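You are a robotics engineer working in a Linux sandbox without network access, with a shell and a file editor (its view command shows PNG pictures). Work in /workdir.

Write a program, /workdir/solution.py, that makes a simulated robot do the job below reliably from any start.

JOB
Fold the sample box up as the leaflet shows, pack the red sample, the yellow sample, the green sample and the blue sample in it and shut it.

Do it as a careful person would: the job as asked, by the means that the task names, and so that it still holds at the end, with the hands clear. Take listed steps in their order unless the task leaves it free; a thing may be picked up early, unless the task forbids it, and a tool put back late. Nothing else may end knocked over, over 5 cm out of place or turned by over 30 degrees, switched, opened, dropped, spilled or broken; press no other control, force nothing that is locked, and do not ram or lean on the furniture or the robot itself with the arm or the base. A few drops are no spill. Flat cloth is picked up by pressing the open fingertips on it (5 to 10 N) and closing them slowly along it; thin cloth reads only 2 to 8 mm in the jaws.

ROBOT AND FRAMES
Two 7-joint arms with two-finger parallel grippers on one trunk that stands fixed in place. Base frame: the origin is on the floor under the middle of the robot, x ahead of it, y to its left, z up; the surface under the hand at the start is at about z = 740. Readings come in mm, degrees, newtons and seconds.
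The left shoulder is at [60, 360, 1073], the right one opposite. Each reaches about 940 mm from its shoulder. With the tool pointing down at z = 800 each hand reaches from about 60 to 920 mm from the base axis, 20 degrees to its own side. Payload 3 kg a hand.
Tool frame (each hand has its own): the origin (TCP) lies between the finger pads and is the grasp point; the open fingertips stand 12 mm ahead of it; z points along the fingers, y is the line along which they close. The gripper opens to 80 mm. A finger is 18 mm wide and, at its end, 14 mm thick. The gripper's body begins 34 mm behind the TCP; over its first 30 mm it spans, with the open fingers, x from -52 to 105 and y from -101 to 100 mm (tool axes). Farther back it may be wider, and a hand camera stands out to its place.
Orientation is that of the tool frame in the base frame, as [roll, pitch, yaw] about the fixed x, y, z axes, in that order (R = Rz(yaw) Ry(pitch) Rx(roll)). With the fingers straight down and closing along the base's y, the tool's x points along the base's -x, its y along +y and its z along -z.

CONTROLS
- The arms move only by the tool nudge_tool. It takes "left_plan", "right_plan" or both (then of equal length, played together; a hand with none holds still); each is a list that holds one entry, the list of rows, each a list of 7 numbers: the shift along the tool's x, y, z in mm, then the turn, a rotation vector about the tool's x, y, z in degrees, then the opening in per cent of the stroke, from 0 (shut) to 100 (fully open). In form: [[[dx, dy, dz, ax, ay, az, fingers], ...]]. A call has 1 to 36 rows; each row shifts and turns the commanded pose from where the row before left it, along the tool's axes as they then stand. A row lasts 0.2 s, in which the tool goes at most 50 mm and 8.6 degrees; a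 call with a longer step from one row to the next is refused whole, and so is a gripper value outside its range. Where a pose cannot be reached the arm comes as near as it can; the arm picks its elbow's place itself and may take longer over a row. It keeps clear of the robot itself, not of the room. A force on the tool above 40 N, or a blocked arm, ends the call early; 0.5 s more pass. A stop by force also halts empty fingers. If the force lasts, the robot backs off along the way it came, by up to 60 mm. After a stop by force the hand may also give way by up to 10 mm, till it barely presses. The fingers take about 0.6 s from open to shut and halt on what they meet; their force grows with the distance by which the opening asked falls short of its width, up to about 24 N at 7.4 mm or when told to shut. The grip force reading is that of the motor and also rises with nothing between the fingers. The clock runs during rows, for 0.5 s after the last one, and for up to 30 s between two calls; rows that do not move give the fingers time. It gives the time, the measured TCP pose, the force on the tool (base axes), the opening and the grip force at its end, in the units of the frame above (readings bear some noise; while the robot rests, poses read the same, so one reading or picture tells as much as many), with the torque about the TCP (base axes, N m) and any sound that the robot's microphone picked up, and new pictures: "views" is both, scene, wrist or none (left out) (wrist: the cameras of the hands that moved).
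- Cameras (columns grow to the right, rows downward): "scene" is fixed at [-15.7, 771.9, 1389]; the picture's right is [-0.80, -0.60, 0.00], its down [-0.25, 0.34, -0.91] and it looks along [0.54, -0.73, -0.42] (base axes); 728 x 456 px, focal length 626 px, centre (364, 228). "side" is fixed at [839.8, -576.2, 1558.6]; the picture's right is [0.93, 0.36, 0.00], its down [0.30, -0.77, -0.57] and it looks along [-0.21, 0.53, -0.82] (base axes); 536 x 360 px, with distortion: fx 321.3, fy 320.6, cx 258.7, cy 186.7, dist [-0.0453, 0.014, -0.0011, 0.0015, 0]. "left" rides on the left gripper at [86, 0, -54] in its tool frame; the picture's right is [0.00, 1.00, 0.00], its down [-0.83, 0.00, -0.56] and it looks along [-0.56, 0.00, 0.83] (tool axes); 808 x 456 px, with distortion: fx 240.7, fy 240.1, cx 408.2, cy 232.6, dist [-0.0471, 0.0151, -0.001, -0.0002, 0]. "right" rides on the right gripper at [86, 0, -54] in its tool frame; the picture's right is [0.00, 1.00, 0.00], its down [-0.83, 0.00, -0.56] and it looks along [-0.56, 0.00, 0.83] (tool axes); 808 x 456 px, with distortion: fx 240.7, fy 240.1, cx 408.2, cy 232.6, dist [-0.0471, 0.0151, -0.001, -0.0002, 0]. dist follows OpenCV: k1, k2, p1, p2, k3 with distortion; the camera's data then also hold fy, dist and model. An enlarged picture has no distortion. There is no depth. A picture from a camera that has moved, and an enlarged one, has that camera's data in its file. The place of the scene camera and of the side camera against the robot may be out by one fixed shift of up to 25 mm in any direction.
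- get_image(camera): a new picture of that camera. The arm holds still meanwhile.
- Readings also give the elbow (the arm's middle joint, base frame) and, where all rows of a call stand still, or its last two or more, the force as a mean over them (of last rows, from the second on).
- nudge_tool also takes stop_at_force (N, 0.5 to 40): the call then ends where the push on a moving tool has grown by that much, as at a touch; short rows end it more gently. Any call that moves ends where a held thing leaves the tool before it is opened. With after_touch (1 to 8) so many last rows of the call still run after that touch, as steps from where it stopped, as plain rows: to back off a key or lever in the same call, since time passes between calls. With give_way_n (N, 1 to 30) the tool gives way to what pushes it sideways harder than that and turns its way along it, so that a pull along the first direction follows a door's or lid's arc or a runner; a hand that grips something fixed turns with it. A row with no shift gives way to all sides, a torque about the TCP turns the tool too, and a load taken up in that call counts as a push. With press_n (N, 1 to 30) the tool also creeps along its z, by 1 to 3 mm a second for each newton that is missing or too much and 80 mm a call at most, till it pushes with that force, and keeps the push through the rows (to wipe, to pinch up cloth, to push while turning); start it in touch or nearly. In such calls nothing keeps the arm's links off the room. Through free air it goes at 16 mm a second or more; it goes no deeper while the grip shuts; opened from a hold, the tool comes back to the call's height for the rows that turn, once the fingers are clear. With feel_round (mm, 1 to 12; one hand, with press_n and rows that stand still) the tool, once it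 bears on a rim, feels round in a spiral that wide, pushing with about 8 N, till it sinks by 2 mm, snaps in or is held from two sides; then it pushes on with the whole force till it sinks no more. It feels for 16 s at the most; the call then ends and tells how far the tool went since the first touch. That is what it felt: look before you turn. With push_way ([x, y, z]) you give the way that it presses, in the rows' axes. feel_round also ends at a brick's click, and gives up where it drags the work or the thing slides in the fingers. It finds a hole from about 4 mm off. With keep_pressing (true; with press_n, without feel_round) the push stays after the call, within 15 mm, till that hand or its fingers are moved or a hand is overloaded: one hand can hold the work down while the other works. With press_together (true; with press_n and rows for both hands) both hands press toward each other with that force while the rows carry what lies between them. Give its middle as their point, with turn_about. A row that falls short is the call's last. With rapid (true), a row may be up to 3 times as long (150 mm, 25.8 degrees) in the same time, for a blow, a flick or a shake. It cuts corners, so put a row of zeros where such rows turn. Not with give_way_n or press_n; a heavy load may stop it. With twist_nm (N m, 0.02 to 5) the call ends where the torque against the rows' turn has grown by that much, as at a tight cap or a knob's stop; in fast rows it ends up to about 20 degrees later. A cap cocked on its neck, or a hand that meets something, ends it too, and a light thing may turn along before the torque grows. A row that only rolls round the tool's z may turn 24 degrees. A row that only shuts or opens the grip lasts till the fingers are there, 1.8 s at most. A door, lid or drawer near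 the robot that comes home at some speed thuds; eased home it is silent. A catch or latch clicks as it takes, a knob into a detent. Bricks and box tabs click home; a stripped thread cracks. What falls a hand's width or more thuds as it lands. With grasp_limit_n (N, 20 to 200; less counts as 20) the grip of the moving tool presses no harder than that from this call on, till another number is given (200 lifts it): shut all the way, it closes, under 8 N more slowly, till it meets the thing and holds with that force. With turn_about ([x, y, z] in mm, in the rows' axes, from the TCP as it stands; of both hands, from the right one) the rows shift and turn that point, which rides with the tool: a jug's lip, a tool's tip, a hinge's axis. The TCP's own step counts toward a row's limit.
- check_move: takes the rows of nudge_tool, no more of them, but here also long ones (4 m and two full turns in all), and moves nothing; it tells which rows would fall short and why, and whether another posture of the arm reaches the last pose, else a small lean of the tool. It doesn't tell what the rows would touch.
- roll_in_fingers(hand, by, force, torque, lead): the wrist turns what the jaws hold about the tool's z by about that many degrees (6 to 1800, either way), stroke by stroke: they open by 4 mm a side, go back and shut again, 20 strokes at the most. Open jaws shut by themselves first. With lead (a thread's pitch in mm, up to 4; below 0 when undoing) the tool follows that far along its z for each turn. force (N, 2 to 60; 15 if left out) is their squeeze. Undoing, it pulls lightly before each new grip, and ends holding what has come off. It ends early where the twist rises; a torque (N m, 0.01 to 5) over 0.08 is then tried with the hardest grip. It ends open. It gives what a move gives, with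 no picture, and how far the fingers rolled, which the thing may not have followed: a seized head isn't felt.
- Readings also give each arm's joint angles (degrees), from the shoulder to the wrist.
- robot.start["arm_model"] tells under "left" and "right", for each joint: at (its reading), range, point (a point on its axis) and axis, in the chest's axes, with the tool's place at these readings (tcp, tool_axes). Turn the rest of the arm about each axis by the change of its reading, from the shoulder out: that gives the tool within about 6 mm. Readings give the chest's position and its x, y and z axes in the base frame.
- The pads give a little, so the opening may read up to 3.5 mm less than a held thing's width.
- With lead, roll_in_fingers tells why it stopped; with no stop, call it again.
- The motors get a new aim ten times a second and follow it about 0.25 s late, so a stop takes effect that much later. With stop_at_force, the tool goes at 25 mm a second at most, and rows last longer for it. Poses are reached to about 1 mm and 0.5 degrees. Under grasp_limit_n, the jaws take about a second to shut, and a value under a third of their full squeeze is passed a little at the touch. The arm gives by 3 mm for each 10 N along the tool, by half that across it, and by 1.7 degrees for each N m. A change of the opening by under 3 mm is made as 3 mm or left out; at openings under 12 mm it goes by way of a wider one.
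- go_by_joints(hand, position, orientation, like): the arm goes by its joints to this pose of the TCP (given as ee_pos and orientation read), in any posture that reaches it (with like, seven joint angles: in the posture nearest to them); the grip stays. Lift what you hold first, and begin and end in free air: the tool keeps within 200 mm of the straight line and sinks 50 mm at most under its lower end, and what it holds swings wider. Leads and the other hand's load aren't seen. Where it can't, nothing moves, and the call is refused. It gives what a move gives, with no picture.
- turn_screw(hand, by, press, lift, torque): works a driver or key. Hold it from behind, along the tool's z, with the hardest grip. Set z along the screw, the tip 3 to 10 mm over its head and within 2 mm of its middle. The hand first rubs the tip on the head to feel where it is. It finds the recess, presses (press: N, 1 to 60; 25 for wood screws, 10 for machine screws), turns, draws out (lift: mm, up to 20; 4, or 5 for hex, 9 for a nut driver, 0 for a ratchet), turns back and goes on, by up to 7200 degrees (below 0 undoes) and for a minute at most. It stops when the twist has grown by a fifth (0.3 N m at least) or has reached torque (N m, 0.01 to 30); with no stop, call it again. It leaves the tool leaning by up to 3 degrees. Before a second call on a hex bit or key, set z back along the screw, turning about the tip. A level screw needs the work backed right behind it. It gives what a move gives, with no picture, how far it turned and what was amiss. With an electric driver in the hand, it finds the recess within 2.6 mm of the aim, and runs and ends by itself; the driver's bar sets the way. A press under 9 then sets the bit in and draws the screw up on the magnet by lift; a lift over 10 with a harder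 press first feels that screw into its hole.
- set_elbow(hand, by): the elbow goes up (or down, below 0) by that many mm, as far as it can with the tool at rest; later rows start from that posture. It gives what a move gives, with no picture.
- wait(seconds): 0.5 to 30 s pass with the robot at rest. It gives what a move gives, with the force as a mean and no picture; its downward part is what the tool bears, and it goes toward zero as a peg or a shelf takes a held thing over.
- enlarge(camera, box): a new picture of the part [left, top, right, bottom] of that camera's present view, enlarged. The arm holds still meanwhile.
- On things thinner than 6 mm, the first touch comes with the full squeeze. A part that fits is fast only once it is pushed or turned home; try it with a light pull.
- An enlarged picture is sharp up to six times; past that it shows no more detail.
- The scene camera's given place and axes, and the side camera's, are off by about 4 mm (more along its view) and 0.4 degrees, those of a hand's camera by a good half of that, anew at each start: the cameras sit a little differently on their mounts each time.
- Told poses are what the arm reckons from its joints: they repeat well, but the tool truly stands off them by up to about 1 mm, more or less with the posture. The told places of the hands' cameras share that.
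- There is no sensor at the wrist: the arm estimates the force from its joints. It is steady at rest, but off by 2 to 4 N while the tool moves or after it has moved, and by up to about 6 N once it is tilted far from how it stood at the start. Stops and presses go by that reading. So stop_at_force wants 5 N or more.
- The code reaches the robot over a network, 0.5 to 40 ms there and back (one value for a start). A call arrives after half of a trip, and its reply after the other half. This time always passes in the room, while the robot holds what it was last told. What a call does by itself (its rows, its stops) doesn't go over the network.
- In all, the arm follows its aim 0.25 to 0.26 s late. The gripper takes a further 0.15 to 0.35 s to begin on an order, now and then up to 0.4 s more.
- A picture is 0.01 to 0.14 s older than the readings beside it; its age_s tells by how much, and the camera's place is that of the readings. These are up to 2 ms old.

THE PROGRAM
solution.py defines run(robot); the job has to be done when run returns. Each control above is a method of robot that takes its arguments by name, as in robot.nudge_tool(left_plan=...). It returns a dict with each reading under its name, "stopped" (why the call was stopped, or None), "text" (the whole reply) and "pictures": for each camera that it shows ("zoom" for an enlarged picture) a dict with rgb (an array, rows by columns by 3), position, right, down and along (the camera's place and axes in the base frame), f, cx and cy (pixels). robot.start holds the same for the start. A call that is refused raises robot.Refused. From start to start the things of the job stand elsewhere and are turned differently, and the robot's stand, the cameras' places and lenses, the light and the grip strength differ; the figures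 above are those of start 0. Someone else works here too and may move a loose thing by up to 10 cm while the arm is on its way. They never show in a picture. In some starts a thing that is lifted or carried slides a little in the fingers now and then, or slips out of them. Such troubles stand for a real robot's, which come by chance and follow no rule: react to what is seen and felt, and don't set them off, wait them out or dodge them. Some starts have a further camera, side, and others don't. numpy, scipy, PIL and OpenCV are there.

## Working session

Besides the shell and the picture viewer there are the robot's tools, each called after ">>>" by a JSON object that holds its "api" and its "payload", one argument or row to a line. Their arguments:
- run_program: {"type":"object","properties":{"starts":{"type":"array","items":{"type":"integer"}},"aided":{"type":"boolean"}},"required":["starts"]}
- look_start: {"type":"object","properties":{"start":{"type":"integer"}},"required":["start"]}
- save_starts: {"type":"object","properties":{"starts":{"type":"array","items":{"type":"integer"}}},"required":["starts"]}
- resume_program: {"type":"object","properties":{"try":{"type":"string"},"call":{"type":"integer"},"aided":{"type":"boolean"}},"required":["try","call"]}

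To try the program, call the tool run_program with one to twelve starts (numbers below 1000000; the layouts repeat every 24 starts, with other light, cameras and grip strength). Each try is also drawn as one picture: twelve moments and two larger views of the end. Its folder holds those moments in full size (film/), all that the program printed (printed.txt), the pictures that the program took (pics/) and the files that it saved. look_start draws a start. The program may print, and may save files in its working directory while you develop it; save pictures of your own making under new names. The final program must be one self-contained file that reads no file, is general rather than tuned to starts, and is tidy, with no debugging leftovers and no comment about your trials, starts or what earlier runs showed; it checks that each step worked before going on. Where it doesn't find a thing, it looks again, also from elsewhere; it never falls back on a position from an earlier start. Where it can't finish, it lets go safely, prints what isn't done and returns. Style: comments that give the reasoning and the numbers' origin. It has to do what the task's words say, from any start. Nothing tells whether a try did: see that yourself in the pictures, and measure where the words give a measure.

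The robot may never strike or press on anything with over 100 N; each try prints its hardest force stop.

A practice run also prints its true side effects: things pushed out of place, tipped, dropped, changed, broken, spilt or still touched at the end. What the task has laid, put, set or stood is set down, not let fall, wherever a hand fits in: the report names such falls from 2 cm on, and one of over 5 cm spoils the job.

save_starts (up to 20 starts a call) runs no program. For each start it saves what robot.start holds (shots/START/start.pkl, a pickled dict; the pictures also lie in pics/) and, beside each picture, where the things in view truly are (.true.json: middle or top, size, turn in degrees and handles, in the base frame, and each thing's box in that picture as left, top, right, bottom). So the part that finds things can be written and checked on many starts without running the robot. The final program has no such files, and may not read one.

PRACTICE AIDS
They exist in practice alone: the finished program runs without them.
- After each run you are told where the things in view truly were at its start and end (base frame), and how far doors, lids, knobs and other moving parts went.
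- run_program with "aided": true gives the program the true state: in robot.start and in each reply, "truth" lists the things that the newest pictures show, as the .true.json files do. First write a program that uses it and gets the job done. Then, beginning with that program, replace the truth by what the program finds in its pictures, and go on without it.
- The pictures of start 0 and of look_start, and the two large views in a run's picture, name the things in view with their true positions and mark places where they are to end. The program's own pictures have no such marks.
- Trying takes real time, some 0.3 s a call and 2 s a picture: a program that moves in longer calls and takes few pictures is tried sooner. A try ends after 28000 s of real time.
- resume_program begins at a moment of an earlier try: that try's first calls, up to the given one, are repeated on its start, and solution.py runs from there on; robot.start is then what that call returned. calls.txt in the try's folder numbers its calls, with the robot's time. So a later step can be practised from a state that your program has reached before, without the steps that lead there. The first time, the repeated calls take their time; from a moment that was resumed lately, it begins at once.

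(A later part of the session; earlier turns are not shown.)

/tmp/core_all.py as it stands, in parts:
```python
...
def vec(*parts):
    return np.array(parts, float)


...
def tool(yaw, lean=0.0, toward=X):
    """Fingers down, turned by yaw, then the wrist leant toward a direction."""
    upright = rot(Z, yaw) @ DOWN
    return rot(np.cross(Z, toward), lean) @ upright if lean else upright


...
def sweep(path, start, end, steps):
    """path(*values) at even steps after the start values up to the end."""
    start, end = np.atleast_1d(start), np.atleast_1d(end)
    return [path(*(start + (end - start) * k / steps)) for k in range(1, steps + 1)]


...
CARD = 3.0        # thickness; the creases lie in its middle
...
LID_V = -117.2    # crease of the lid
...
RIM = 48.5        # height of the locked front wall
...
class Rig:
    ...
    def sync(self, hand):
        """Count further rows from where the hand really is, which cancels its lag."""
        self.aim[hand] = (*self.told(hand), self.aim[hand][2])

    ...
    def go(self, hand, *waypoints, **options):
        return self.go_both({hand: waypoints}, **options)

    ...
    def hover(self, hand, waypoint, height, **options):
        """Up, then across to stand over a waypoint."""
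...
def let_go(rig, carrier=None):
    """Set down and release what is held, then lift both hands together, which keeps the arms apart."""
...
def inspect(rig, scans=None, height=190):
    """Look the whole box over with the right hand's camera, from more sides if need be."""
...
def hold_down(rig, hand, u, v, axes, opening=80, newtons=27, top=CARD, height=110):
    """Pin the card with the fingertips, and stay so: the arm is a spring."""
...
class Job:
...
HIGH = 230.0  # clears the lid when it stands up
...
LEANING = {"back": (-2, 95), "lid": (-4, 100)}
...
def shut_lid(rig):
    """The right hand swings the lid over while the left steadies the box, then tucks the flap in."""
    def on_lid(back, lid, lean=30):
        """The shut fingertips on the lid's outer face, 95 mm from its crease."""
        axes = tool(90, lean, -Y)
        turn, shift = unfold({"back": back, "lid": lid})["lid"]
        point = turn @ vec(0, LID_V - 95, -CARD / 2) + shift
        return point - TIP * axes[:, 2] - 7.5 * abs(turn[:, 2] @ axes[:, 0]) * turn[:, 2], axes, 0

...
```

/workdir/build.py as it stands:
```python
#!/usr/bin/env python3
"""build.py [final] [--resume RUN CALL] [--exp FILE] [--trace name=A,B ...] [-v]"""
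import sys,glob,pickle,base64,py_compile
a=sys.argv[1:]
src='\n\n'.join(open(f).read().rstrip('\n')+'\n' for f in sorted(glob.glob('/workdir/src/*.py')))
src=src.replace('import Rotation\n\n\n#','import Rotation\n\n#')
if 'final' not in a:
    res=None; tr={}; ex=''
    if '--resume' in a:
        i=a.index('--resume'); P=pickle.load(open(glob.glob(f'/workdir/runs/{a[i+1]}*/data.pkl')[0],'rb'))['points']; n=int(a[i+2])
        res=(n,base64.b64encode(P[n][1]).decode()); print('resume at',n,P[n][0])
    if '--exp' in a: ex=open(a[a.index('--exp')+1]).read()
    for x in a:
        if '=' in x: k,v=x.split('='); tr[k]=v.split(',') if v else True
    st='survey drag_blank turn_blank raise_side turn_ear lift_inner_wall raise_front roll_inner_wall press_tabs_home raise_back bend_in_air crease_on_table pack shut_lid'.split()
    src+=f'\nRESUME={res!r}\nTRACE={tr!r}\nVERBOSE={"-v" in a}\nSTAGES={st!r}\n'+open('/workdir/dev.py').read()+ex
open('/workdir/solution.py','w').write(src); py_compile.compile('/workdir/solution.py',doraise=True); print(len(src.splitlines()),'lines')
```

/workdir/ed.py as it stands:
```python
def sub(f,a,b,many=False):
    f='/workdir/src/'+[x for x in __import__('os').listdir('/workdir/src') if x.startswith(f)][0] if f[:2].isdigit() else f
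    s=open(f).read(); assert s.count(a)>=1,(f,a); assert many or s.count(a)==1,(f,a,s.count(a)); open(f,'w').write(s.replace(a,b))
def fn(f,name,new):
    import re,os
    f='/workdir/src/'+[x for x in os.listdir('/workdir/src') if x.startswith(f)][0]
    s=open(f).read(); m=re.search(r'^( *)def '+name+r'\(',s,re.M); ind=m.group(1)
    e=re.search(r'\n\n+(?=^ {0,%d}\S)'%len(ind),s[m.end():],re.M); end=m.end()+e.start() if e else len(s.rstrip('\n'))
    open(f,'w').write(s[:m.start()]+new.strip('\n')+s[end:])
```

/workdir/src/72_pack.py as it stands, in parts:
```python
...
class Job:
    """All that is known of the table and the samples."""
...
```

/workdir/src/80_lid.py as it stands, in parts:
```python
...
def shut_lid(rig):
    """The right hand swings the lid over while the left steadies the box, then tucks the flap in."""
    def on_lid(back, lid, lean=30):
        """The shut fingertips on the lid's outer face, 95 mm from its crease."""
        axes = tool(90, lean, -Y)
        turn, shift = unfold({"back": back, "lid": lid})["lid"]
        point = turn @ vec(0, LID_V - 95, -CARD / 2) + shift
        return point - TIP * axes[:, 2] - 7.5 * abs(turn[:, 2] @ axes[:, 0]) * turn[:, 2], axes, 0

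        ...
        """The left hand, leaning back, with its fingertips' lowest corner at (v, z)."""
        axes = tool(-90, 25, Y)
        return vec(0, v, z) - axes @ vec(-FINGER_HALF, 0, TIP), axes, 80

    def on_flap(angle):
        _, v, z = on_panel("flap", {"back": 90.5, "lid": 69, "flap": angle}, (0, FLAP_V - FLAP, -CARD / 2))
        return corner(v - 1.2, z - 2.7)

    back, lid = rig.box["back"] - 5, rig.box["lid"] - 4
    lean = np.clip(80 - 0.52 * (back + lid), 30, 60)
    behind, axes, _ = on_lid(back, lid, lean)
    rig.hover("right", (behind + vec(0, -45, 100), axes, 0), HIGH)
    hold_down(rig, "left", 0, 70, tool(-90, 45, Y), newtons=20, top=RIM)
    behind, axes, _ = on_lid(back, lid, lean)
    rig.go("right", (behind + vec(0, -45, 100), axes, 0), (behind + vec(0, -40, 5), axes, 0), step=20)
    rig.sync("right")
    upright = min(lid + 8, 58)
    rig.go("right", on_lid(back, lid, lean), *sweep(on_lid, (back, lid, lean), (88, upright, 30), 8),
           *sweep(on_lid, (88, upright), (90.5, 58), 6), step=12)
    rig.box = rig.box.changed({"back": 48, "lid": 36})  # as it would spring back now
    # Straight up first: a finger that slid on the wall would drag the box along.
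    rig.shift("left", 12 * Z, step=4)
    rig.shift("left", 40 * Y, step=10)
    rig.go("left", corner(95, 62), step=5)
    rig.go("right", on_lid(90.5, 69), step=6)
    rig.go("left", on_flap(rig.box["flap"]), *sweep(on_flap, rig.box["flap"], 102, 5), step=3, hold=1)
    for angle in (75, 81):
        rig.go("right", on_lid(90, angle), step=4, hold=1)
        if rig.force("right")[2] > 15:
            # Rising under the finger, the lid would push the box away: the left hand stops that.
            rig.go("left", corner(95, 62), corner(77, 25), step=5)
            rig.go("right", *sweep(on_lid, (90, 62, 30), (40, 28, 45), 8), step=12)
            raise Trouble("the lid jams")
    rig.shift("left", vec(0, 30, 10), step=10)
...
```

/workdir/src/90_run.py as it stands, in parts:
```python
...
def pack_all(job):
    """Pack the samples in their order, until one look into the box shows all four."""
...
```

```bash
cd /workdir && grep -v '^\s*$' runs/087_start54/printed.txt | cut -c1-150 | awk '/TUCK/||/look2/||/jams/||/END/{print;next} /l\(-?[0-9],(6|7|8|9|10|11)[0-9],[3-7][0-9]\)|r\(-?[0-9],-?[0-9]+,(7|8|9|10|11)[0-9]\)/{print}' | head -110
```

```text
#753 look2 ok 436/467 0s d(-1.1,-1.3,0.0) NS86/91 BW46/45 LID1/0 FWG101/97
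#759 look2 ok 434/465 0s d(-0.9,-1.6,0.0) NS85/91 FBE93/90 BW47/45 LID0/0 FWG101/97
TUCK 102 left offset [-3.  -1.4 -0.2]
  #763 l(-1,74,78) F(2,2,-0) w80 BW45 FL75 |596,-227,0 y0 t0
  #764 l(-0,73,64) F(4,1,-0) w80 BW45 FL75 |596,-227,0 y0 t0
  #765 l(-0,73,63) F(0,3,14) w80 BW45 FL75 |596,-227,0 y0 t0
  #766 l(-0,73,63) F(-0,4,18) w80 BW45 FL75 |596,-227,0 y0 t0
  #767 r(-2,-235,92) F(1,3,2) w0 BW45 FL75 |596,-227,0 y0 t0
  #768 r(1,3,109) F(-1,-2,3) w0 BW91 LID57 FL75 |596,-227,1 y0 t0
  #769 l(0,73,65) F(3,2,-1) w80 BW91 LID57 FL75 |597,-227,0 y0 t0
  #770 l(-1,113,65) F(5,3,0) w80 BW91 LID57 FL75 |597,-226,0 y0 t0
  #771 l(-0,108,69) F(2,1,1) w80 BW90 LID57 FL75 |597,-226,0 y0 t0
  #772 r(2,11,94) F(-1,0,22) w0 BW91 LID68 FL75 |597,-226,0 y0 t0
  #773 l(-0,73,63) F(1,1,-2) w80 BW90 LID67 FL101 |597,-226,0 y0 t0
  #774 r(1,13,86) F(-1,1,22) w0 BW90 LID74 FL103 |597,-227,0 y0 t0
  #775 l(-0,90,33) F(4,1,-0) w80 BW90 LID75 FL96 |597,-227,0 y0 t0
the lid jams
#784 look2 ok 351/403 8s d(-1.5,0.6,-0.3) NS86/91 FBE93/90 BW50/51 LID43/42 FWG101/97
TUCK 102 left offset [-3.  -1.4 -0.2]
  #788 l(0,73,79) F(2,3,-1) w80 BW51 LID42 FL75 |597,-226,0 y0 t0
  #789 l(0,73,64) F(3,3,1) w80 BW51 LID42 FL75 |597,-226,0 y0 t0
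  #790 l(1,73,61) F(-1,4,12) w80 BW51 LID42 FL75 |597,-227,0 y0 t0
  #791 l(1,73,61) F(-3,5,19) w80 BW51 LID42 FL75 |597,-227,0 y0 t0
  #793 r(-1,3,109) F(0,1,3) w0 BW85 LID65 FL75 |597,-227,1 y0 t0
  #794 l(0,73,63) F(2,1,0) w80 BW85 LID65 FL75 |597,-226,0 y0 t0
  #795 l(0,114,63) F(3,2,1) w80 BW85 LID65 FL75 |597,-226,0 y0 t0
  #796 l(-0,108,69) F(2,3,1) w80 BW84 LID65 FL75 |597,-226,0 y0 t0
  #797 r(-1,11,93) F(-2,2,23) w0 BW86 LID74 FL75 |597,-226,0 y0 t0
  #798 l(0,72,61) F(2,4,-3) w80 BW86 LID74 FL92 |597,-226,0 y0 t0
  #799 r(-1,13,85) F(1,1,22) w0 BW87 LID79 FL93 |597,-227,0 y0 t0
  #800 l(-0,90,32) F(1,2,-0) w80 BW87 LID79 FL93 |597,-227,0 y0 t0
the lid jams
#809 look2 ok 326/381 7s d(-1.2,1.6,-0.3) NS86/91 NBE94/89 FBE93/90 FW93/89 BW50/51 LID47/46 FWG101/97
TUCK 107 left offset [-3.  -1.4 -0.2]
  #813 l(1,74,79) F(2,1,-1) w80 BW51 LID46 FL75 |598,-224,0 y0 t0
  #814 l(-0,73,64) F(2,-1,-1) w80 BW51 LID46 FL75 |598,-224,0 y0 t0
  #815 l(0,73,60) F(-1,1,10) w79 BW51 LID46 FL75 |598,-224,0 y0 t0
  #816 l(0,73,60) F(-3,2,17) w79 BW51 LID46 FL75 |598,-224,0 y0 t0
  #818 r(0,3,110) F(0,-0,2) w0 BW83 LID67 FL75 |598,-224,0 y0 t0
  #819 l(-0,73,63) F(2,-1,0) w80 BW83 LID67 FL75 |598,-225,0 y0 t0
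  #820 l(-0,113,64) F(4,2,-2) w80 BW83 LID67 FL75 |598,-224,0 y0 t0
  #821 l(-0,108,70) F(0,1,-1) w80 BW83 LID67 FL75 |599,-223,0 y0 t0
  #822 r(1,10,94) F(1,0,24) w0 BW85 LID75 FL75 |599,-223,0 y0 t0
  #823 l(0,69,61) F(4,4,-2) w80 BW85 LID74 FL95 |599,-224,0 y0 t0
  #824 r(1,13,86) F(2,-2,23) w0 BW86 LID79 FL98 |599,-225,0 y-1 t0
  #825 l(0,90,32) F(0,0,-2) w80 BW86 LID80 FL91 |599,-224,0 y-1 t0
the lid jams
#834 look2 ok 332/370 7s d(-0.9,1.2,0.4) NS86/91 NBE94/89 FBE93/89 FW93/89 BW50/52 LID48/47 NW97/94 FWG101/96
TUCK 111 left offset [-3.  -1.4 -0.2]
  #838 l(-1,72,79) F(3,1,0) w80 BW52 LID47 FL75 |598,-221,0 y-1 t0
  #839 l(0,74,64) F(3,2,1) w80 BW52 LID47 FL75 |598,-221,0 y-1 t0
  #840 l(0,74,60) F(1,2,11) w80 BW52 LID47 FL75 |598,-221,0 y-1 t0
  #841 l(0,74,60) F(-1,3,18) w80 BW52 LID47 FL75 |598,-221,0 y-1 t0
  #843 r(1,3,109) F(1,0,2) w0 BW83 LID67 FL75 |598,-222,0 y-1 t0
  #844 l(-0,73,63) F(3,0,0) w80 BW83 LID67 FL75 |598,-222,0 y-1 t0
  #845 l(-0,114,63) F(1,-0,-0) w80 BW83 LID67 FL75 |599,-221,0 y-1 t0
  #846 l(-0,108,69) F(3,1,0) w80 BW83 LID67 FL75 |599,-221,0 y0 t0
  #847 r(1,11,94) F(-0,1,24) w0 BW85 LID74 FL75 |599,-220,0 y0 t0
  #848 l(0,67,62) F(3,3,-1) w80 BW86 LID73 FL96 |599,-222,0 y-1 t0
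  #849 r(1,13,86) F(-1,1,22) w0 BW86 LID80 FL98 |599,-223,0 y-1 t0
  #850 l(-0,91,32) F(1,0,-2) w80 BW86 LID80 FL91 |599,-223,0 y-1 t0
the lid jams
#859 look2 ok 332/369 7s d(-1.3,3.0,0.6) NS86/91 NBE94/89 FBE93/89 FW94/89 BW49/52 LID49/47 NW97/93 FWG101/96
TUCK 107 left offset [-3.  -1.4 -0.2]
  #864 l(0,74,64) F(3,1,-1) w80 BW52 LID47 FL75 |598,-221,0 y-1 t0
  #865 l(1,74,59) F(0,4,9) w79 BW52 LID47 FL75 |598,-221,0 y-1 t0
  #866 l(1,74,59) F(-2,5,18) w79 BW52 LID47 FL75 |598,-221,0 y-1 t0
  #868 r(1,3,110) F(1,1,4) w0 BW83 LID67 FL75 |599,-221,0 y-1 t0
  #869 l(-0,73,62) F(2,3,-2) w80 BW83 LID67 FL75 |598,-221,0 y-1 t0
  #870 l(-0,113,62) F(3,1,-1) w80 BW83 LID67 FL75 |599,-220,1 y-1 t0
  #871 l(0,109,68) F(2,1,2) w80 BW83 LID67 FL75 |599,-219,0 y-1 t0
  #872 r(2,11,94) F(-1,0,3) w0 BW85 LID75 FL75 |600,-219,0 y-1 t0
  #873 l(0,70,60) F(2,4,-0) w80 BW85 LID74 FL90 |600,-220,0 y-1 t0
  #874 r(2,10,95) F(-7,-5,23) w0 BW85 LID74 FL90 |600,-220,0 y-1 t0
  #875 l(0,90,33) F(3,-0,-1) w80 BW86 LID79 FL60 |599,-220,0 y0 t0
the lid jams
#884 look2 ok 338/369 7s d(-1.5,2.0,-0.3) NS86/91 NBE94/89 FBE93/89 FW93/89 BW50/52 LID49/47 NW97/93 FWG101/96
END 884 NS91 FS90 NBE89 FW89 WT81 IW98 BW52 LID47 FL69 NW93 FWG96 |599,-220,0 y0 t0 real=632
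```

```bash
cd /workdir && python3 - <<'E'
from ed import *
sub('80','''    def on_lid(back, lid, lean=30):
        """The shut fingertips on the lid's outer face, 95 mm from its crease."""''','''    def on_lid(back, lid, lean=30, radius=95):
        """The shut fingertips on the lid's outer face, so far from its crease."""''')
sub('80','vec(0, LID_V - 95, -CARD / 2)','vec(0, LID_V - radius, -CARD / 2)')
sub('80','''    back, lid = rig.box["back"] - 5, rig.box["lid"] - 4
    lean = np.clip(80 - 0.52 * (back + lid), 30, 60)
    behind, axes, _ = on_lid(back, lid, lean)
    rig.hover("right", (behind + vec(0, -45, 100), axes, 0), HIGH)
    hold_down(rig, "left", 0, 70, tool(-90, 45, Y), newtons=20, top=RIM)
    behind, axes, _ = on_lid(back, lid, lean)
    rig.go("right", (behind + vec(0, -45, 100), axes, 0), (behind + vec(0, -40, 5), axes, 0), step=20)
    rig.sync("right")
    upright = min(lid + 8, 58)
    rig.go("right", on_lid(back, lid, lean), *sweep(on_lid, (back, lid, lean), (88, upright, 30), 8),
''','''    # A lid that has been swung before is too limp to take the back wall quite up with it.
    # The fingers then start nearer its crease, and draw it along by friction.
    back, lid = rig.box["back"] - 5, rig.box["lid"] - 4
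    start = back, lid, np.clip(80 - 0.52 * (back + lid), 30, 60), 95 - 10 * (lid > 20)
    behind, axes, _ = on_lid(*start)
    rig.hover("right", (behind + vec(0, -45, 100), axes, 0), HIGH)
    hold_down(rig, "left", 0, 70, tool(-90, 45, Y), newtons=20, top=RIM)
    rig.go("right", (behind + vec(0, -45, 100), axes, 0), (behind + vec(0, -40, 5), axes, 0), step=20)
    rig.sync("right")
    upright = min(lid + 8, 58)
    rig.go("right", on_lid(*start), *sweep(on_lid, start, (88, upright, 30, 95), 8),
''')
E
sed -n '/^def sweep/,/^$/p' src/10*
cat > /tmp/e9.py <<'E'
def experiment(robot):
    job=Job(robot); rig=job.rig
    pack_all(job)
    _f=Rig.force; st={'force':True}
    def force(s,hand):
        F=_f(s,hand)
        return F+20*Z if hand=='right' and s.box['lid']==36 and st['force'] else F
    Rig.force=force
    for st['force'] in (True,True,False):
        print('TUCK')
        try: shut_lid(rig)
        except Trouble as t: print(t); let_go(rig)
        inspect(rig,LEANING,HIGH)
E
./build.py --exp /tmp/e9.py --resume 084_start54 738 shut_lid=BW,LID,FL
```

```text
def sweep(path, start, end, steps):
    """path(*values) at even steps after the start values up to the end."""
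    start, end = np.atleast_1d(start), np.atleast_1d(end)
    return [path(*(start + (end - start) * k / steps)) for k in range(1, steps + 1)]

resume at 738 shut_lid
2448 lines
```

>>> {"api": "resume_program", "payload": {
  "try": "084_start54",
  "call": 738,
  "aided": true
}}

```text
start 54: the program ran to its end; ended at 1722 s after 102 calls; force stops 0; side effects: none; picture: runs/088_start54/film.png
truly, at the start (base frame, mm): sample box middle [663.0, -309.0, 741.0], turned 165.0 degrees; red sample middle [542.0, 30.0, 755.0], turned -165.0 degrees; sample box inside top [663.0, -310.0, 743.0], turned 165.0 degrees; yellow sample middle [631.0, 20.0, 755.0], turned -38.0 degrees; green sample middle [535.0, -83.0, 755.0], turned -81.0 degrees; blue sample middle [639.0, -72.0, 755.0], turned 135.0 degrees; piston needle middle [397.0, 110.0, 772.0], turned 90.0 degrees; piston needle middle [397.0, 160.0, 772.0], turned 90.0 degrees; sample box right back ear middle [529.0, -370.0, 741.0], turned to 0.0 degrees (shut 90.0, open 0.0); sample box right side middle [553.0, -279.0, 741.0], turned to 0.0 degrees (shut 90.0, open 0.0); valve spring middle [349.0, 110.0, 760.0], turned 90.0 degrees; piston needle middle [397.0, 210.0, 772.0], turned 90.0 degrees; valve spring middle [349.0, 160.0, 760.0], turned 90.0 degrees; needle stand middle [373.0, 160.0, 757.0], turned -90.0 degrees; sample box right lid wing middle [515.0, -462.0, 741.0], turned to 0.0 degrees (shut 90.0, open 0.0); sample box right front ear middle [577.0, -186.0, 741.0], turned to -0.0 degrees (shut 90.0, open 0.0)
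truly, at the end (base frame, mm): sample box middle [597.0, -221.0, 741.0], turned 180.0 degrees; red sample middle [635.0, -247.0, 758.0], turned 179.0 degrees; sample box inside top [597.0, -222.0, 743.0], turned 180.0 degrees; yellow sample middle [640.0, -199.0, 758.0], turned 179.0 degrees; green sample middle [560.0, -247.0, 758.0], turned -180.0 degrees; blue sample middle [555.0, -199.0, 758.0], turned 180.0 degrees; sample box lid middle [597.0, -228.0, 783.0], turned to 95.2 degrees (shut 90.0, open 0.0); sample box back wall middle [597.0, -293.0, 764.0], turned to 87.4 degrees (shut 90.0, open 0.0); sample box right back ear middle [531.0, -289.0, 764.0], turned to 89.4 degrees (shut 90.0, open 0.0); sample box right lid wing middle [511.0, -225.0, 766.0], turned to 94.0 degrees (shut 90.0, open 0.0); sample box wall top middle [598.0, -152.0, 787.0], turned to 81.3 degrees (shut 90.0, open 0.0); sample box right side middle [506.0, -220.0, 764.0], turned to 90.6 degrees (shut 90.0, open 0.0); sample box left lid wing middle [682.0, -226.0, 766.0], turned to 96.3 degrees (shut 90.0, open 0.0); sample box inner wall middle [598.0, -156.0, 765.0], turned to 97.7 degrees (shut 90.0, open 0.0); sample box lid flap middle [598.0, -160.0, 762.0], turned to 84.4 degrees (shut 90.0, open 0.0); sample box front wall middle [598.0, -149.0, 764.0], turned to 89.4 degrees (shut 90.0, open 0.0)
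truly, parts that move: sample box right back ear turns from 90 (shut) to 0 (open) degrees: 0 at the start, 0 to 91.5 on the way, 89.4 at the end; sample box right side turns from 90 (shut) to 0 (open) degrees: 0 at the start, 0 to 90.6 on the way, 90.6 at the end; sample box right lid wing turns from 90 (shut) to 0 (open) degrees: 0 at the start, 0 to 94.4 on the way, 94 at the end; sample box right front ear turns from 90 (shut) to 0 (open) degrees: -0 at the start, -0 to 89.6 on the way, 89.6 at the end; sample box lid flap turns from 90 (shut) to 0 (open) degrees: 74.8 at the start, 74.8 to 104.9 on the way, 84.4 at the end; sample box lid turns from 90 (shut) to 0 (open) degrees: 0.5 at the start, 0.5 to 95.2 on the way, 95.2 at the end; sample box left lid wing turns from 90 (shut) to 0 (open) degrees: 96.8 at the start, 96.3 to 96.8 on the way, 96.3 at the end; sample box back wall turns from 90 (shut) to 0 (open) degrees: 45.1 at the start, 45 to 90.6 on the way, 87.4 at the end
```

```bash
cd /workdir && grep -v '^\s*$' runs/088_start54/printed.txt | cut -c1-150 | awk '/TUCK/||/look2/||/jams/||/END/{print;next} /l\(-?[0-9],(6|7)[0-9],6[0-9]\).*LID[67]|r\(-?[0-9],-?[0-9]+,(7|8|9|10|11)[0-9]\).*LID[5-9]/{print}' | head -40; cat src/00* src/10* src/30*
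```

```text
#753 look2 ok 436/465 0s d(-0.9,-1.5,0.0) NS85/91 FBE93/90 BW47/45 LID0/0 FWG101/97
#759 look2 ok 434/467 0s d(-1.3,-1.3,0.0) NS86/91 FBE93/90 BW47/45 LID0/0 FWG100/97
TUCK
  #768 r(0,2,109) F(0,1,4) w0 BW91 LID57 FL75 |596,-227,1 y0 t0
  #772 r(1,10,94) F(2,2,24) w0 BW91 LID67 FL75 |597,-224,0 y0 t0
  #773 l(1,73,62) F(2,4,-1) w80 BW91 LID67 FL99 |597,-225,0 y0 t0
  #774 r(1,13,85) F(-1,-0,22) w0 BW90 LID74 FL105 |597,-226,0 y0 t0
the lid jams
#784 look2 ok 355/408 6s d(-0.7,0.7,-0.2) NS86/91 FBE93/90 BW50/51 LID42/42 FWG100/97
TUCK
  #793 r(-1,4,108) F(-1,1,3) w0 BW86 LID64 FL75 |596,-226,0 y0 t0
  #794 l(-0,73,63) F(3,3,0) w80 BW86 LID64 FL75 |597,-225,0 y0 t0
  #797 r(-0,11,93) F(-0,1,23) w0 BW87 LID73 FL75 |596,-225,0 y0 t0
  #798 l(-0,73,61) F(1,3,-2) w80 BW87 LID73 FL94 |597,-225,0 y0 t0
  #799 r(0,13,85) F(1,1,23) w0 BW88 LID78 FL95 |597,-226,0 y0 t0
the lid jams
#809 look2 ok 320/369 7s d(-1.1,1.5,-0.3) NS86/91 NBE94/89 FBE93/90 FW93/89 BW50/51 LID46/45 FWG100/97
TUCK
  #818 r(0,3,109) F(0,0,3) w0 BW84 LID66 FL75 |596,-221,0 y0 t0
  #819 l(0,74,63) F(4,0,-2) w80 BW84 LID66 FL75 |596,-221,0 y0 t0
  #822 r(1,11,93) F(2,1,3) w0 BW85 LID75 FL75 |597,-219,0 y0 t0
  #823 l(-0,72,62) F(1,3,-3) w80 BW85 LID75 FL93 |597,-219,0 y0 t0
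  #824 r(0,14,86) F(-1,1,3) w0 BW86 LID80 FL92 |596,-220,0 y0 t0
  #825 r(1,16,77) F(1,2,3) w0 BW86 LID85 FL91 |597,-220,0 y0 t0
  #828 r(1,17,70) F(-0,1,2) w0 BW87 LID89 FL90 |597,-220,0 y0 t0
  #833 r(1,15,78) F(1,1,2) w0 BW87 LID95 FL84 |597,-221,0 y0 t0
#840 look2 ok 312/316 0s d(-1.0,0.9,-0.2) FS94/91 NBE94/89 FBE93/89 BW87/87 LID97/95 FWG100/96
END 840 NS91 NBE89 FW89 WT81 IW98 BW87 LID95 FL84 NW94 FWG96 |597,-221,0 y0 t0 real=405
"""Fold the sample box, pack the four samples and shut the lid."""

import re
from contextlib import suppress
from itertools import product

import cv2
import numpy as np
from scipy import ndimage
from scipy.spatial.transform import Rotation

# ---------------------------------------------------------------------------
# Geometry helpers (mm and degrees throughout)
# ---------------------------------------------------------------------------

X, Y, Z = np.eye(3)
DOWN = np.diag([-1.0, 1.0, -1.0])  # fingers straight down, closing along y


class Trouble(Exception):
    """A step could not be done."""


def vec(*parts):
    return np.array(parts, float)


def unit(v):
    v = np.asarray(v, float)
    return v / np.linalg.norm(v)


def cos_sin(deg):
    return np.cos(np.radians(deg)), np.sin(np.radians(deg))


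def rot(axis, deg):
    x, y, z = unit(axis)
    k = np.array([[0, -z, y], [z, 0, -x], [-y, x, 0]])
    c, s = cos_sin(deg)
    return np.eye(3) + s * k + (1 - c) * k @ k


def wrap(deg, period=360.0):
    return (deg + period / 2) % period - period / 2


def tool(yaw, lean=0.0, toward=X):
    """Fingers down, turned by yaw, then the wrist leant toward a direction."""
    upright = rot(Z, yaw) @ DOWN
    return rot(np.cross(Z, toward), lean) @ upright if lean else upright


def lattice(*ranges):
    """Every combination of these values, one to a row."""
    return np.stack(np.meshgrid(*ranges), -1).reshape(-1, len(ranges))


def sweep(path, start, end, steps):
    """path(*values) at even steps after the start values up to the end."""
    start, end = np.atleast_1d(start), np.atleast_1d(end)
    return [path(*(start + (end - start) * k / steps)) for k in range(1, steps + 1)]


class Solid:
    """A convex prism: an outline in its own x-y plane between two heights."""

    def __init__(self, outline, low, high):
        outline = np.array(outline, float)
        side = np.roll(outline, -1, 0) - outline
        if np.sum(outline[:, 0] * side[:, 1] - outline[:, 1] * side[:, 0]) < 0:
            outline = outline[::-1]
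            side = np.roll(outline, -1, 0) - outline
        out = np.c_[side[:, 1], -side[:, 0]] / np.linalg.norm(side, axis=1)[:, None]
        self.outline = outline
        self.normals = np.vstack([Z, -Z, np.c_[out, np.zeros(len(out))]])
        self.offsets = np.r_[high, -low, np.sum(out * outline, 1)]
        self.cut = np.zeros(len(self.normals), bool)  # faces that are cut edges of card

    def holds(self, points):
        return np.all(points @ self.normals.T <= self.offsets, 1)

    def hit(self, eye, rays):
        """How far along each ray it is entered (inf: missed), and by which face."""
        speed = rays @ self.normals.T
        speed[np.abs(speed) < 1e-9] = 1e-9
        reach = (self.offsets - self.normals @ eye) / speed
        entering = np.where(speed < 0, reach, -np.inf)
        enter = entering.max(1)
        leave = np.where(speed > 0, reach, np.inf).min(1)
        return np.where((enter < leave) & (enter > 0), enter, np.inf), entering.argmax(1)


def block(x0, x1, y0, y1, z0, z1):
    return Solid([(x0, y0), (x1, y0), (x1, y1), (x0, y1)], z0, z1)
# ---------------------------------------------------------------------------
# Hand cameras
# ---------------------------------------------------------------------------

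def hand_solids(position, axes, width):
    """Blocks a little larger than a gripper and its wrist, to tell what it hides."""
    parts = [block(-35, 35, -105, 105, -110, -32), block(-58, 120, -25, 25, -110, -42),
             block(-60, 60, -60, 60, -300, -100)]
    for s in (-1, 1):
        parts.append(block(-12, 12, s * (width / 2 - 2), s * (width / 2 + 17), -10, 15))
        parts.append(block(-13, 13, s * (width / 2 - 2), s * (width / 2 + 30), -36, -4))
    return [(part, axes, position, "hand") for part in parts]


class View:
    """One picture of a hand camera, with the hands as they stood."""

    def __init__(self, picture, mount, own_hand, other_hand):
        self.rgb = picture["rgb"]
        self.height, self.width = self.rgb.shape[:2]
        self.told_eye = vec(*picture["position"])
        told = np.stack([picture[k] for k in ("right", "down", "along")], 1)
        self.told_axes = Rotation.from_matrix(told).as_matrix()
        self.focal = vec(picture["f"], picture.get("fy") or picture["f"])
        self.centre = vec(picture["cx"], picture["cy"])
        self.dist = np.zeros(5) if picture.get("dist") is None else vec(*picture["dist"])
        # Shared by all views of this hand: the camera's shift and turn on its mount,
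        # then the arm's own offset in x and y.
        self.mount = mount
        # The block round the own camera is left out: the eye is inside it.
        own = hand_solids(*own_hand)
        self.hands = [own[0]] + own[3:] + hand_solids(*other_hand)
        # The palest tenth of any picture is card or paper, which gives the white. Card is
        # both bright and colourless; the table is nearly as bright but tinted, so every
        # bit of tint is counted against the brightness.
        smooth = cv2.GaussianBlur(self.rgb.astype(np.float32), (0, 0), 0.7)
        least = smooth.min(2)
        self.colour = smooth / np.median(smooth[least >= np.percentile(least, 90)], 0)
        self.pale = np.maximum(2.5 * self.colour.min(2) - 1.5 * self.colour.max(2), 0)

    def pose(self):
        turn = Rotation.from_rotvec(self.mount[3:6], degrees=True).as_matrix()
        eye = self.told_eye + self.told_axes @ self.mount[:3] + vec(*self.mount[6:], 0)
        return eye, self.told_axes @ turn

    def project(self, points):
        """Pixels of base-frame points; far off the picture if behind the camera."""
        eye, axes = self.pose()
        local = (np.asarray(points, float) - eye) @ axes
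        depth = np.maximum(local[..., 2], 1e-3)
        x, y = np.clip(local[..., 0] / depth, -4, 4), np.clip(local[..., 1] / depth, -4, 4)
        k1, k2, p1, p2, k3 = self.dist
        r2 = x * x + y * y
        radial = 1 + r2 * (k1 + r2 * (k2 + r2 * k3))
        return self.centre + self.focal * np.stack(
            [x * radial + 2 * p1 * x * y + p2 * (r2 + 2 * x * x),
             y * radial + p1 * (r2 + 2 * y * y) + 2 * p2 * x * y], -1)

    def rays(self, pixels):
        matrix = np.array([[self.focal[0], 0, self.centre[0]],
                           [0, self.focal[1], self.centre[1]], [0, 0, 1]])
        flat = cv2.undistortPoints(np.reshape(pixels, (-1, 1, 2)).astype(float), matrix, self.dist)
        return np.c_[flat.reshape(-1, 2), np.ones(len(flat))] @ self.pose()[1].T

    def shows(self, pixels, margin=4):
        return np.all((pixels > margin) & (pixels < vec(self.width, self.height) - 1 - margin), -1)

    def first_hit(self, rays, solids):
        """For each ray: the solid that it meets (-1: none), if at a cut edge, and how far."""
        eye = self.pose()[0]
        nearest = np.full(len(rays), np.inf)
        which, cut = np.full(len(rays), -1), np.zeros(len(rays), bool)
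        for index, (solid, axes, origin, _) in enumerate(solids):
            reach, face = solid.hit((eye - origin) @ axes, rays @ axes)
            closer = reach < nearest
            nearest[closer], which[closer], cut[closer] = reach[closer], index, solid.cut[face[closer]]
        return which, cut, nearest

    def sees(self, points, solids=()):
        """Which points are in the picture and not behind a hand or these solids."""
        points = np.asarray(points, float)
        reach = self.first_hit(points - self.pose()[0], self.hands + list(solids))[2]
        return self.shows(self.project(points)) & (reach > 0.98)


def lookup(image, pixels):
    pixels = np.asarray(pixels, np.float32)
    grid = pixels.reshape(len(pixels), -1, 2)
    values = cv2.remap(image, grid[..., 0], grid[..., 1], cv2.INTER_LINEAR,
                       borderMode=cv2.BORDER_REPLICATE)
    return values.reshape(pixels.shape[:-1] + image.shape[2:])
```

```bash
cd /workdir && sed -n '70,200p' src/50*; cat src/55*
```

```text
    rays = view.rays(lattice(np.arange(2, view.width, 4), np.arange(2, view.height, 4)))
    standing = [solid for solid in box.solids() if solid[1][2, 2] < 0.95]
    hand, wall = (np.kron(view.first_hit(rays, solids)[0].reshape(view.height // 4, -1) >= 0, np.ones((4, 4), bool))
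                  for solids in (view.hands, standing))
    votes = np.full((view.height, view.width, 2), -1, np.float32)
    votes[np.any(list(paints.values()), 0) | (green < 0.42) | hand | wall] = 0
    votes[lining & ~hand] = (-0.5, 1)
    votes[paints[name]] = (1, -0.3)
    return votes


def votes_inside(votes, polygons):
    """The votes within these polygons, weighted by how much of each pixel they cover."""
    corners = np.reshape(polygons, (-1, 2))
    if not len(corners):
        return np.zeros((1, 1, 2))
    low = np.maximum(np.floor(corners.min(0)).astype(int) - 2, 0)
    high = np.minimum(np.ceil(corners.max(0)).astype(int) + 3, votes.shape[1::-1])
    if np.any(high <= low):
        return np.zeros((1, 1, 2))
    fine = 4  # drawn this much finer than the pixels
    cover = np.zeros(((high - low) * fine)[::-1], np.uint8)
    for polygon in np.round((np.asarray(polygons) - low + 0.5) * fine - 0.5).astype(np.int32):
        cv2.fillConvexPoly(cover, polygon, 255)
    cover = cv2.resize(cover, tuple(int(n) for n in high - low), interpolation=cv2.INTER_AREA)
    return cover[..., None] / np.float32(255) * votes[low[1]:high[1], low[0]:high[0]]


def sample_score(sample, views, votes):
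    """Paint is due where its outer faces show, lining where only inner ones do."""
    score, shell = 0.0, sample.faces()
    for view, v in zip(views, votes):
        faces = view.project(shell)
        one, other = faces[:, 2] - faces[:, 0], faces[:, 3] - faces[:, 1]
        paint, lining = votes_inside(v, faces[one[:, 0] * other[:, 1] > one[:, 1] * other[:, 0]]).sum((0, 1))
        score += paint - lining + votes_inside(v, faces)[..., 1].sum()
    return score


def likeness(sample, views, votes, showing):
    """Share of the outline that looks as it should, less the paint just outside it.

    A view counts if it shows such paint at all, or if it should show this sample.
    """
    area = spilt = 0.0
    for view, v, shows in zip(views, votes, showing):
        inner, outer = (votes_inside(v, [sample.outline(view, grow)])[..., 0] for grow in (1.0, 1.35))
        if shows or inner.max() > 0 or view.sees([sample.foot + MIDDLE])[0]:
            area += cv2.contourArea(sample.outline(view))
            spilt += outer[outer > 0].sum() - inner[inner > 0].sum()
    return (sample_score(sample, views, votes) - 2 * spilt) / area if area else 0.0


def fit_sample(guesses, views, votes, floor, resting):
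    """Move and turn the best of these guesses until it explains the most pixels."""
    def rated(sample):
        gap = sample.faces()[..., 2].min() - floor(sample.foot)
        if resting or gap < 0:
            sample = sample.moved(vec(0, 0, -gap, 0, 0, 0))
        return sample_score(sample, views, votes), sample

    steps = np.diag([1.0, 1, 1, 2, 3, 5])[[0, 1, 3] if resting else range(6)]
    best = max(map(rated, guesses), key=lambda r: r[0])
    for size in (6, 3, 1.5, 0.7, 0.35):
        for _ in range(8):
            trial = max((rated(best[1].moved(s * size * step)) for step in steps for s in (-1, 1)),
                        key=lambda r: r[0])
            if trial[0] <= best[0]:
                break
            best = trial
    return best[1]


def paint_patches(view, votes, level, plausible):
    """Patches of paint: their size, the foot of a sample there, and the way up its line of sight."""
    paint = cv2.dilate((votes[..., 0] > 0).astype(np.uint8), np.ones((3, 3)))
    _, _, stats, middles = cv2.connectedComponentsWithStats(paint)
    eye, patches = view.pose()[0], []
    for area, ray in zip(stats[1:, cv2.CC_STAT_AREA], view.rays(middles)[1:]):
        depth = (level + MIDDLE[2] - eye[2]) / ray[2]
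        foot = eye + depth * ray - MIDDLE
        # Upside down, a sample shows little more paint than its thin rims.
        big = depth > 0 and area * (depth / view.focal[0]) ** 2 > 150
        if big and plausible(foot):
            patches.append((area, foot, ray / ray[2]))
    return patches


def largest(patches):
    """The feet and ways up of the four largest patches that lie apart."""
    patches = sorted(patches, key=lambda patch: -patch[0])
    return [(foot, up) for k, (_, foot, up) in enumerate(patches)
            if all(np.linalg.norm(foot - larger[1]) > 20 for larger in patches[:k])][:4]


def find_sample(name, views, box, level, plausible):
    """The sample that fits this paint best at a plausible place, or None."""
    def floor(foot):
        return level + CARD * np.all(np.abs(box.from_base(foot)[:2]) < (HALF_U, HALF_V))

    def consider(guesses, resting, handicap):
        fit = fit_sample(guesses, views, votes, floor, resting)
        if plausible(fit.foot):
            rated.append((likeness(fit, views, votes, shown) - handicap, fit))

    votes = [paint_votes(view, name, box) for view in views]
    shown = [paint_patches(view, v, level, plausible) for view, v in zip(views, votes)]
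    patches, yaws = largest(sum(shown, [])), range(0, 180, 20)
    # Half hidden by a finger or a wall, a sample still rates 0.35.
    rated = [(0.3, None)]
    for foot, _ in patches:
        consider([Sample(foot, yaw) for yaw in yaws], True, 0.0)
    if max(rating for rating, _ in rated) < 0.8:
        # It may have fallen over, or onto something; only two views tell the height.
        for (foot, up), roll in product(patches, (0, 90, 180, 270)):
            if roll:
                consider([Sample(foot, yaw, 0, roll) for yaw in yaws], True, 0.06)
            if len(views) > 1:
                consider([Sample(foot + height * up, yaw, slope, roll) for height, yaw, slope
                          in product((15, 30), yaws, (-35, 0, 35))], False, 0.18)
    return max(rated, key=lambda r: r[0])[1]
# ---------------------------------------------------------------------------
# The table: where it is bare, and how high the things on it may stand
# ---------------------------------------------------------------------------

CELL = 4.0
GRID_X, GRID_Y = np.arange(240, 1140, CELL), np.arange(-860, 660, CELL)
GRID = np.stack(np.meshgrid(GRID_X, GRID_Y, indexing="ij"), -1)


def cells(points):
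    """Index of the grid cell under each point."""
    index = np.round((np.asarray(points)[..., :2] - GRID[0, 0]) / CELL).astype(int)
    return np.clip(index[..., 0], 0, len(GRID_X) - 1), np.clip(index[..., 1], 0, len(GRID_Y) - 1)


def disc(radius):
    reach = np.arange(-int(radius / CELL), int(radius / CELL) + 1) * CELL
    return (np.hypot(*np.meshgrid(reach, reach)) <= radius + 0.5).astype(np.uint8)


class Table:
    """The job's own table top: its front edge, its two ends and a map of heights."""

    def __init__(self, views, box):
        self.views, self.level = views, box["z"]
        self.ground = np.dstack([GRID, np.full(GRID.shape[:2], self.level)])
        self.seen = [v.sees(self.ground.reshape(-1, 3)).reshape(GRID.shape[:2]) for v in views]
        self.colours = [lookup(cv2.GaussianBlur(v.colour, (0, 0), 1.0), v.project(self.ground)) for v in views]
        flat = box.from_base(self.ground.reshape(-1, 3)) * vec(1, 1, 0)
        blank = in_blank(flat).reshape(GRID.shape[:2])
        self.blank = ndimage.binary_dilation(blank, disc(12))
        # What lies round the blank is mostly table, which gives the table's colour.
        self.own = self.like(ndimage.binary_dilation(blank, disc(28)) & ~self.blank)
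        middle = np.abs(GRID_Y - box["y"]) < 300
        first = GRID_X[self.own.argmax(0)][middle & self.own.any(0)]
        self.edge = np.percentile(first, 30)
        # Across the table, the top runs on for as long as a fifth of a 200 mm band is bare,
        # but for gaps of a sample's length.
        band = (GRID_X > self.edge + 40) & (GRID_X < self.edge + 240)
        bare = (self.own | self.blank)[band].mean(0) > 0.2
        runs = ndimage.label(ndimage.binary_closing(bare, np.ones(int(SAMPLE_LENGTH / CELL))))[0]
        along = GRID_Y[runs == runs[cells(box.origin)[1]]]
        self.right_end, self.left_end = along[0], along[-1]
        self.heights = None

    def like(self, patch):
        """Cells that some view shows in this patch's tint; shade changes only the brightness."""
        tints = [np.log((c[..., [0, 2]] + 0.01) / (c[..., [1]] + 0.01)) for c in self.colours]
        known = [t[patch & seen] for t, seen in zip(tints, self.seen)]
        if not sum(len(k) for k in known):
            return np.zeros_like(patch)
        tint = np.median(np.concatenate(known), 0)
        return np.any([ndimage.binary_opening(seen & (np.linalg.norm(t - tint, axis=2) < 0.055)
                                              & (c[..., 1] > 0.35), np.ones((2, 2)))
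                       for t, c, seen in zip(tints, self.colours, self.seen)], 0)

    def holds(self, point, margin=0.0):
        return point[0] > self.edge + margin and self.right_end + margin < point[1] < self.left_end - margin

    def map_heights(self, samples):
        """Heights of everything but the box and the samples, which move."""
        x, y = GRID[..., 0], GRID[..., 1]
        beyond = self.like((y > self.left_end + 12) & (y < self.left_end + 28)
                           & (x > self.edge) & (x < self.edge + 300))
        bare = self.own | self.blank | (beyond & (y > self.left_end)) | (np.abs(y - self.left_end - 2) < 12)
        bare |= (x < self.edge + 10) & (y < self.left_end)  # in front of the table there is only floor
        for view, seen in zip(self.views, self.seen):
            hidden = np.zeros(view.pale.shape, np.uint8)
            for sample in samples:
                cv2.fillConvexPoly(hidden, np.round(sample.outline(view, 1.3)).astype(np.int32), 1)
            bare |= seen & (lookup(hidden, view.project(self.ground)) > 0) & (y < self.left_end + 20)
        taken = ndimage.binary_opening(~bare, np.ones((3, 3)))
        # The samples' shadows leave specks.
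        specks = ndimage.label(taken)[0]
        beside = np.any([np.linalg.norm(GRID - sample.foot[:2], axis=2) < 70 for sample in samples], 0)
        for label in np.unique(specks[beside & taken]):
            if np.sum(specks == label) * CELL ** 2 < 1200:
                taken[specks == label] = False
        # Tools and trays get 120 mm. Whatever hides the table for more than 160 mm is
        # taken for a leaflet: it leans back by 36 degrees and overhangs its stand.
        slope = np.zeros(taken.shape)
        for j in range(len(GRID_Y)):
            for run, in ndimage.find_objects(ndimage.label(taken[:, j] & (GRID_X > self.edge + 60))[0]):
                if (run.stop - run.start) * CELL > 160 and GRID_Y[j] > self.right_end:
                    behind = GRID_X[run.start:] - GRID_X[run.start]
                    slope[run.start:, j] = np.minimum(15 + 1.4 * behind, 290)
                    break
        fringe = ndimage.grey_dilation(slope, size=(1, 5))  # a leaflet's ragged side
        self.heights = np.where(slope > 0, slope, taken * np.where(fringe > 0, fringe, 120))
```

```bash
cd /workdir && python3 - <<'E'
from ed import *
sub('80','''    # A lid that has been swung before is too limp to take the back wall quite up with it.
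    # The fingers then start nearer its crease, and draw it along by friction.
    back, lid = rig.box["back"] - 5, rig.box["lid"] - 4
    start = back, lid, np.clip(80 - 0.52 * (back + lid), 30, 60), 95 - 10 * (lid > 20)
''','''    # A lid that has been swung before is too limp to take the back wall quite up with it. The
    # fingers then start nearer its crease, to draw it along, and follow the flap further in.
    back, lid = rig.box["back"] - 5, rig.box["lid"] - 4
    radius, tucked = (85, 108) if lid > 20 else (95, 102)
    start = back, lid, np.clip(80 - 0.52 * (back + lid), 30, 60), radius
''')
sub('80','rig.box["flap"], 102, 5)','rig.box["flap"], tucked, 5)')
E
./build.py && cp -r src /tmp/src_ctx13_a
```

```text
2436 lines
```

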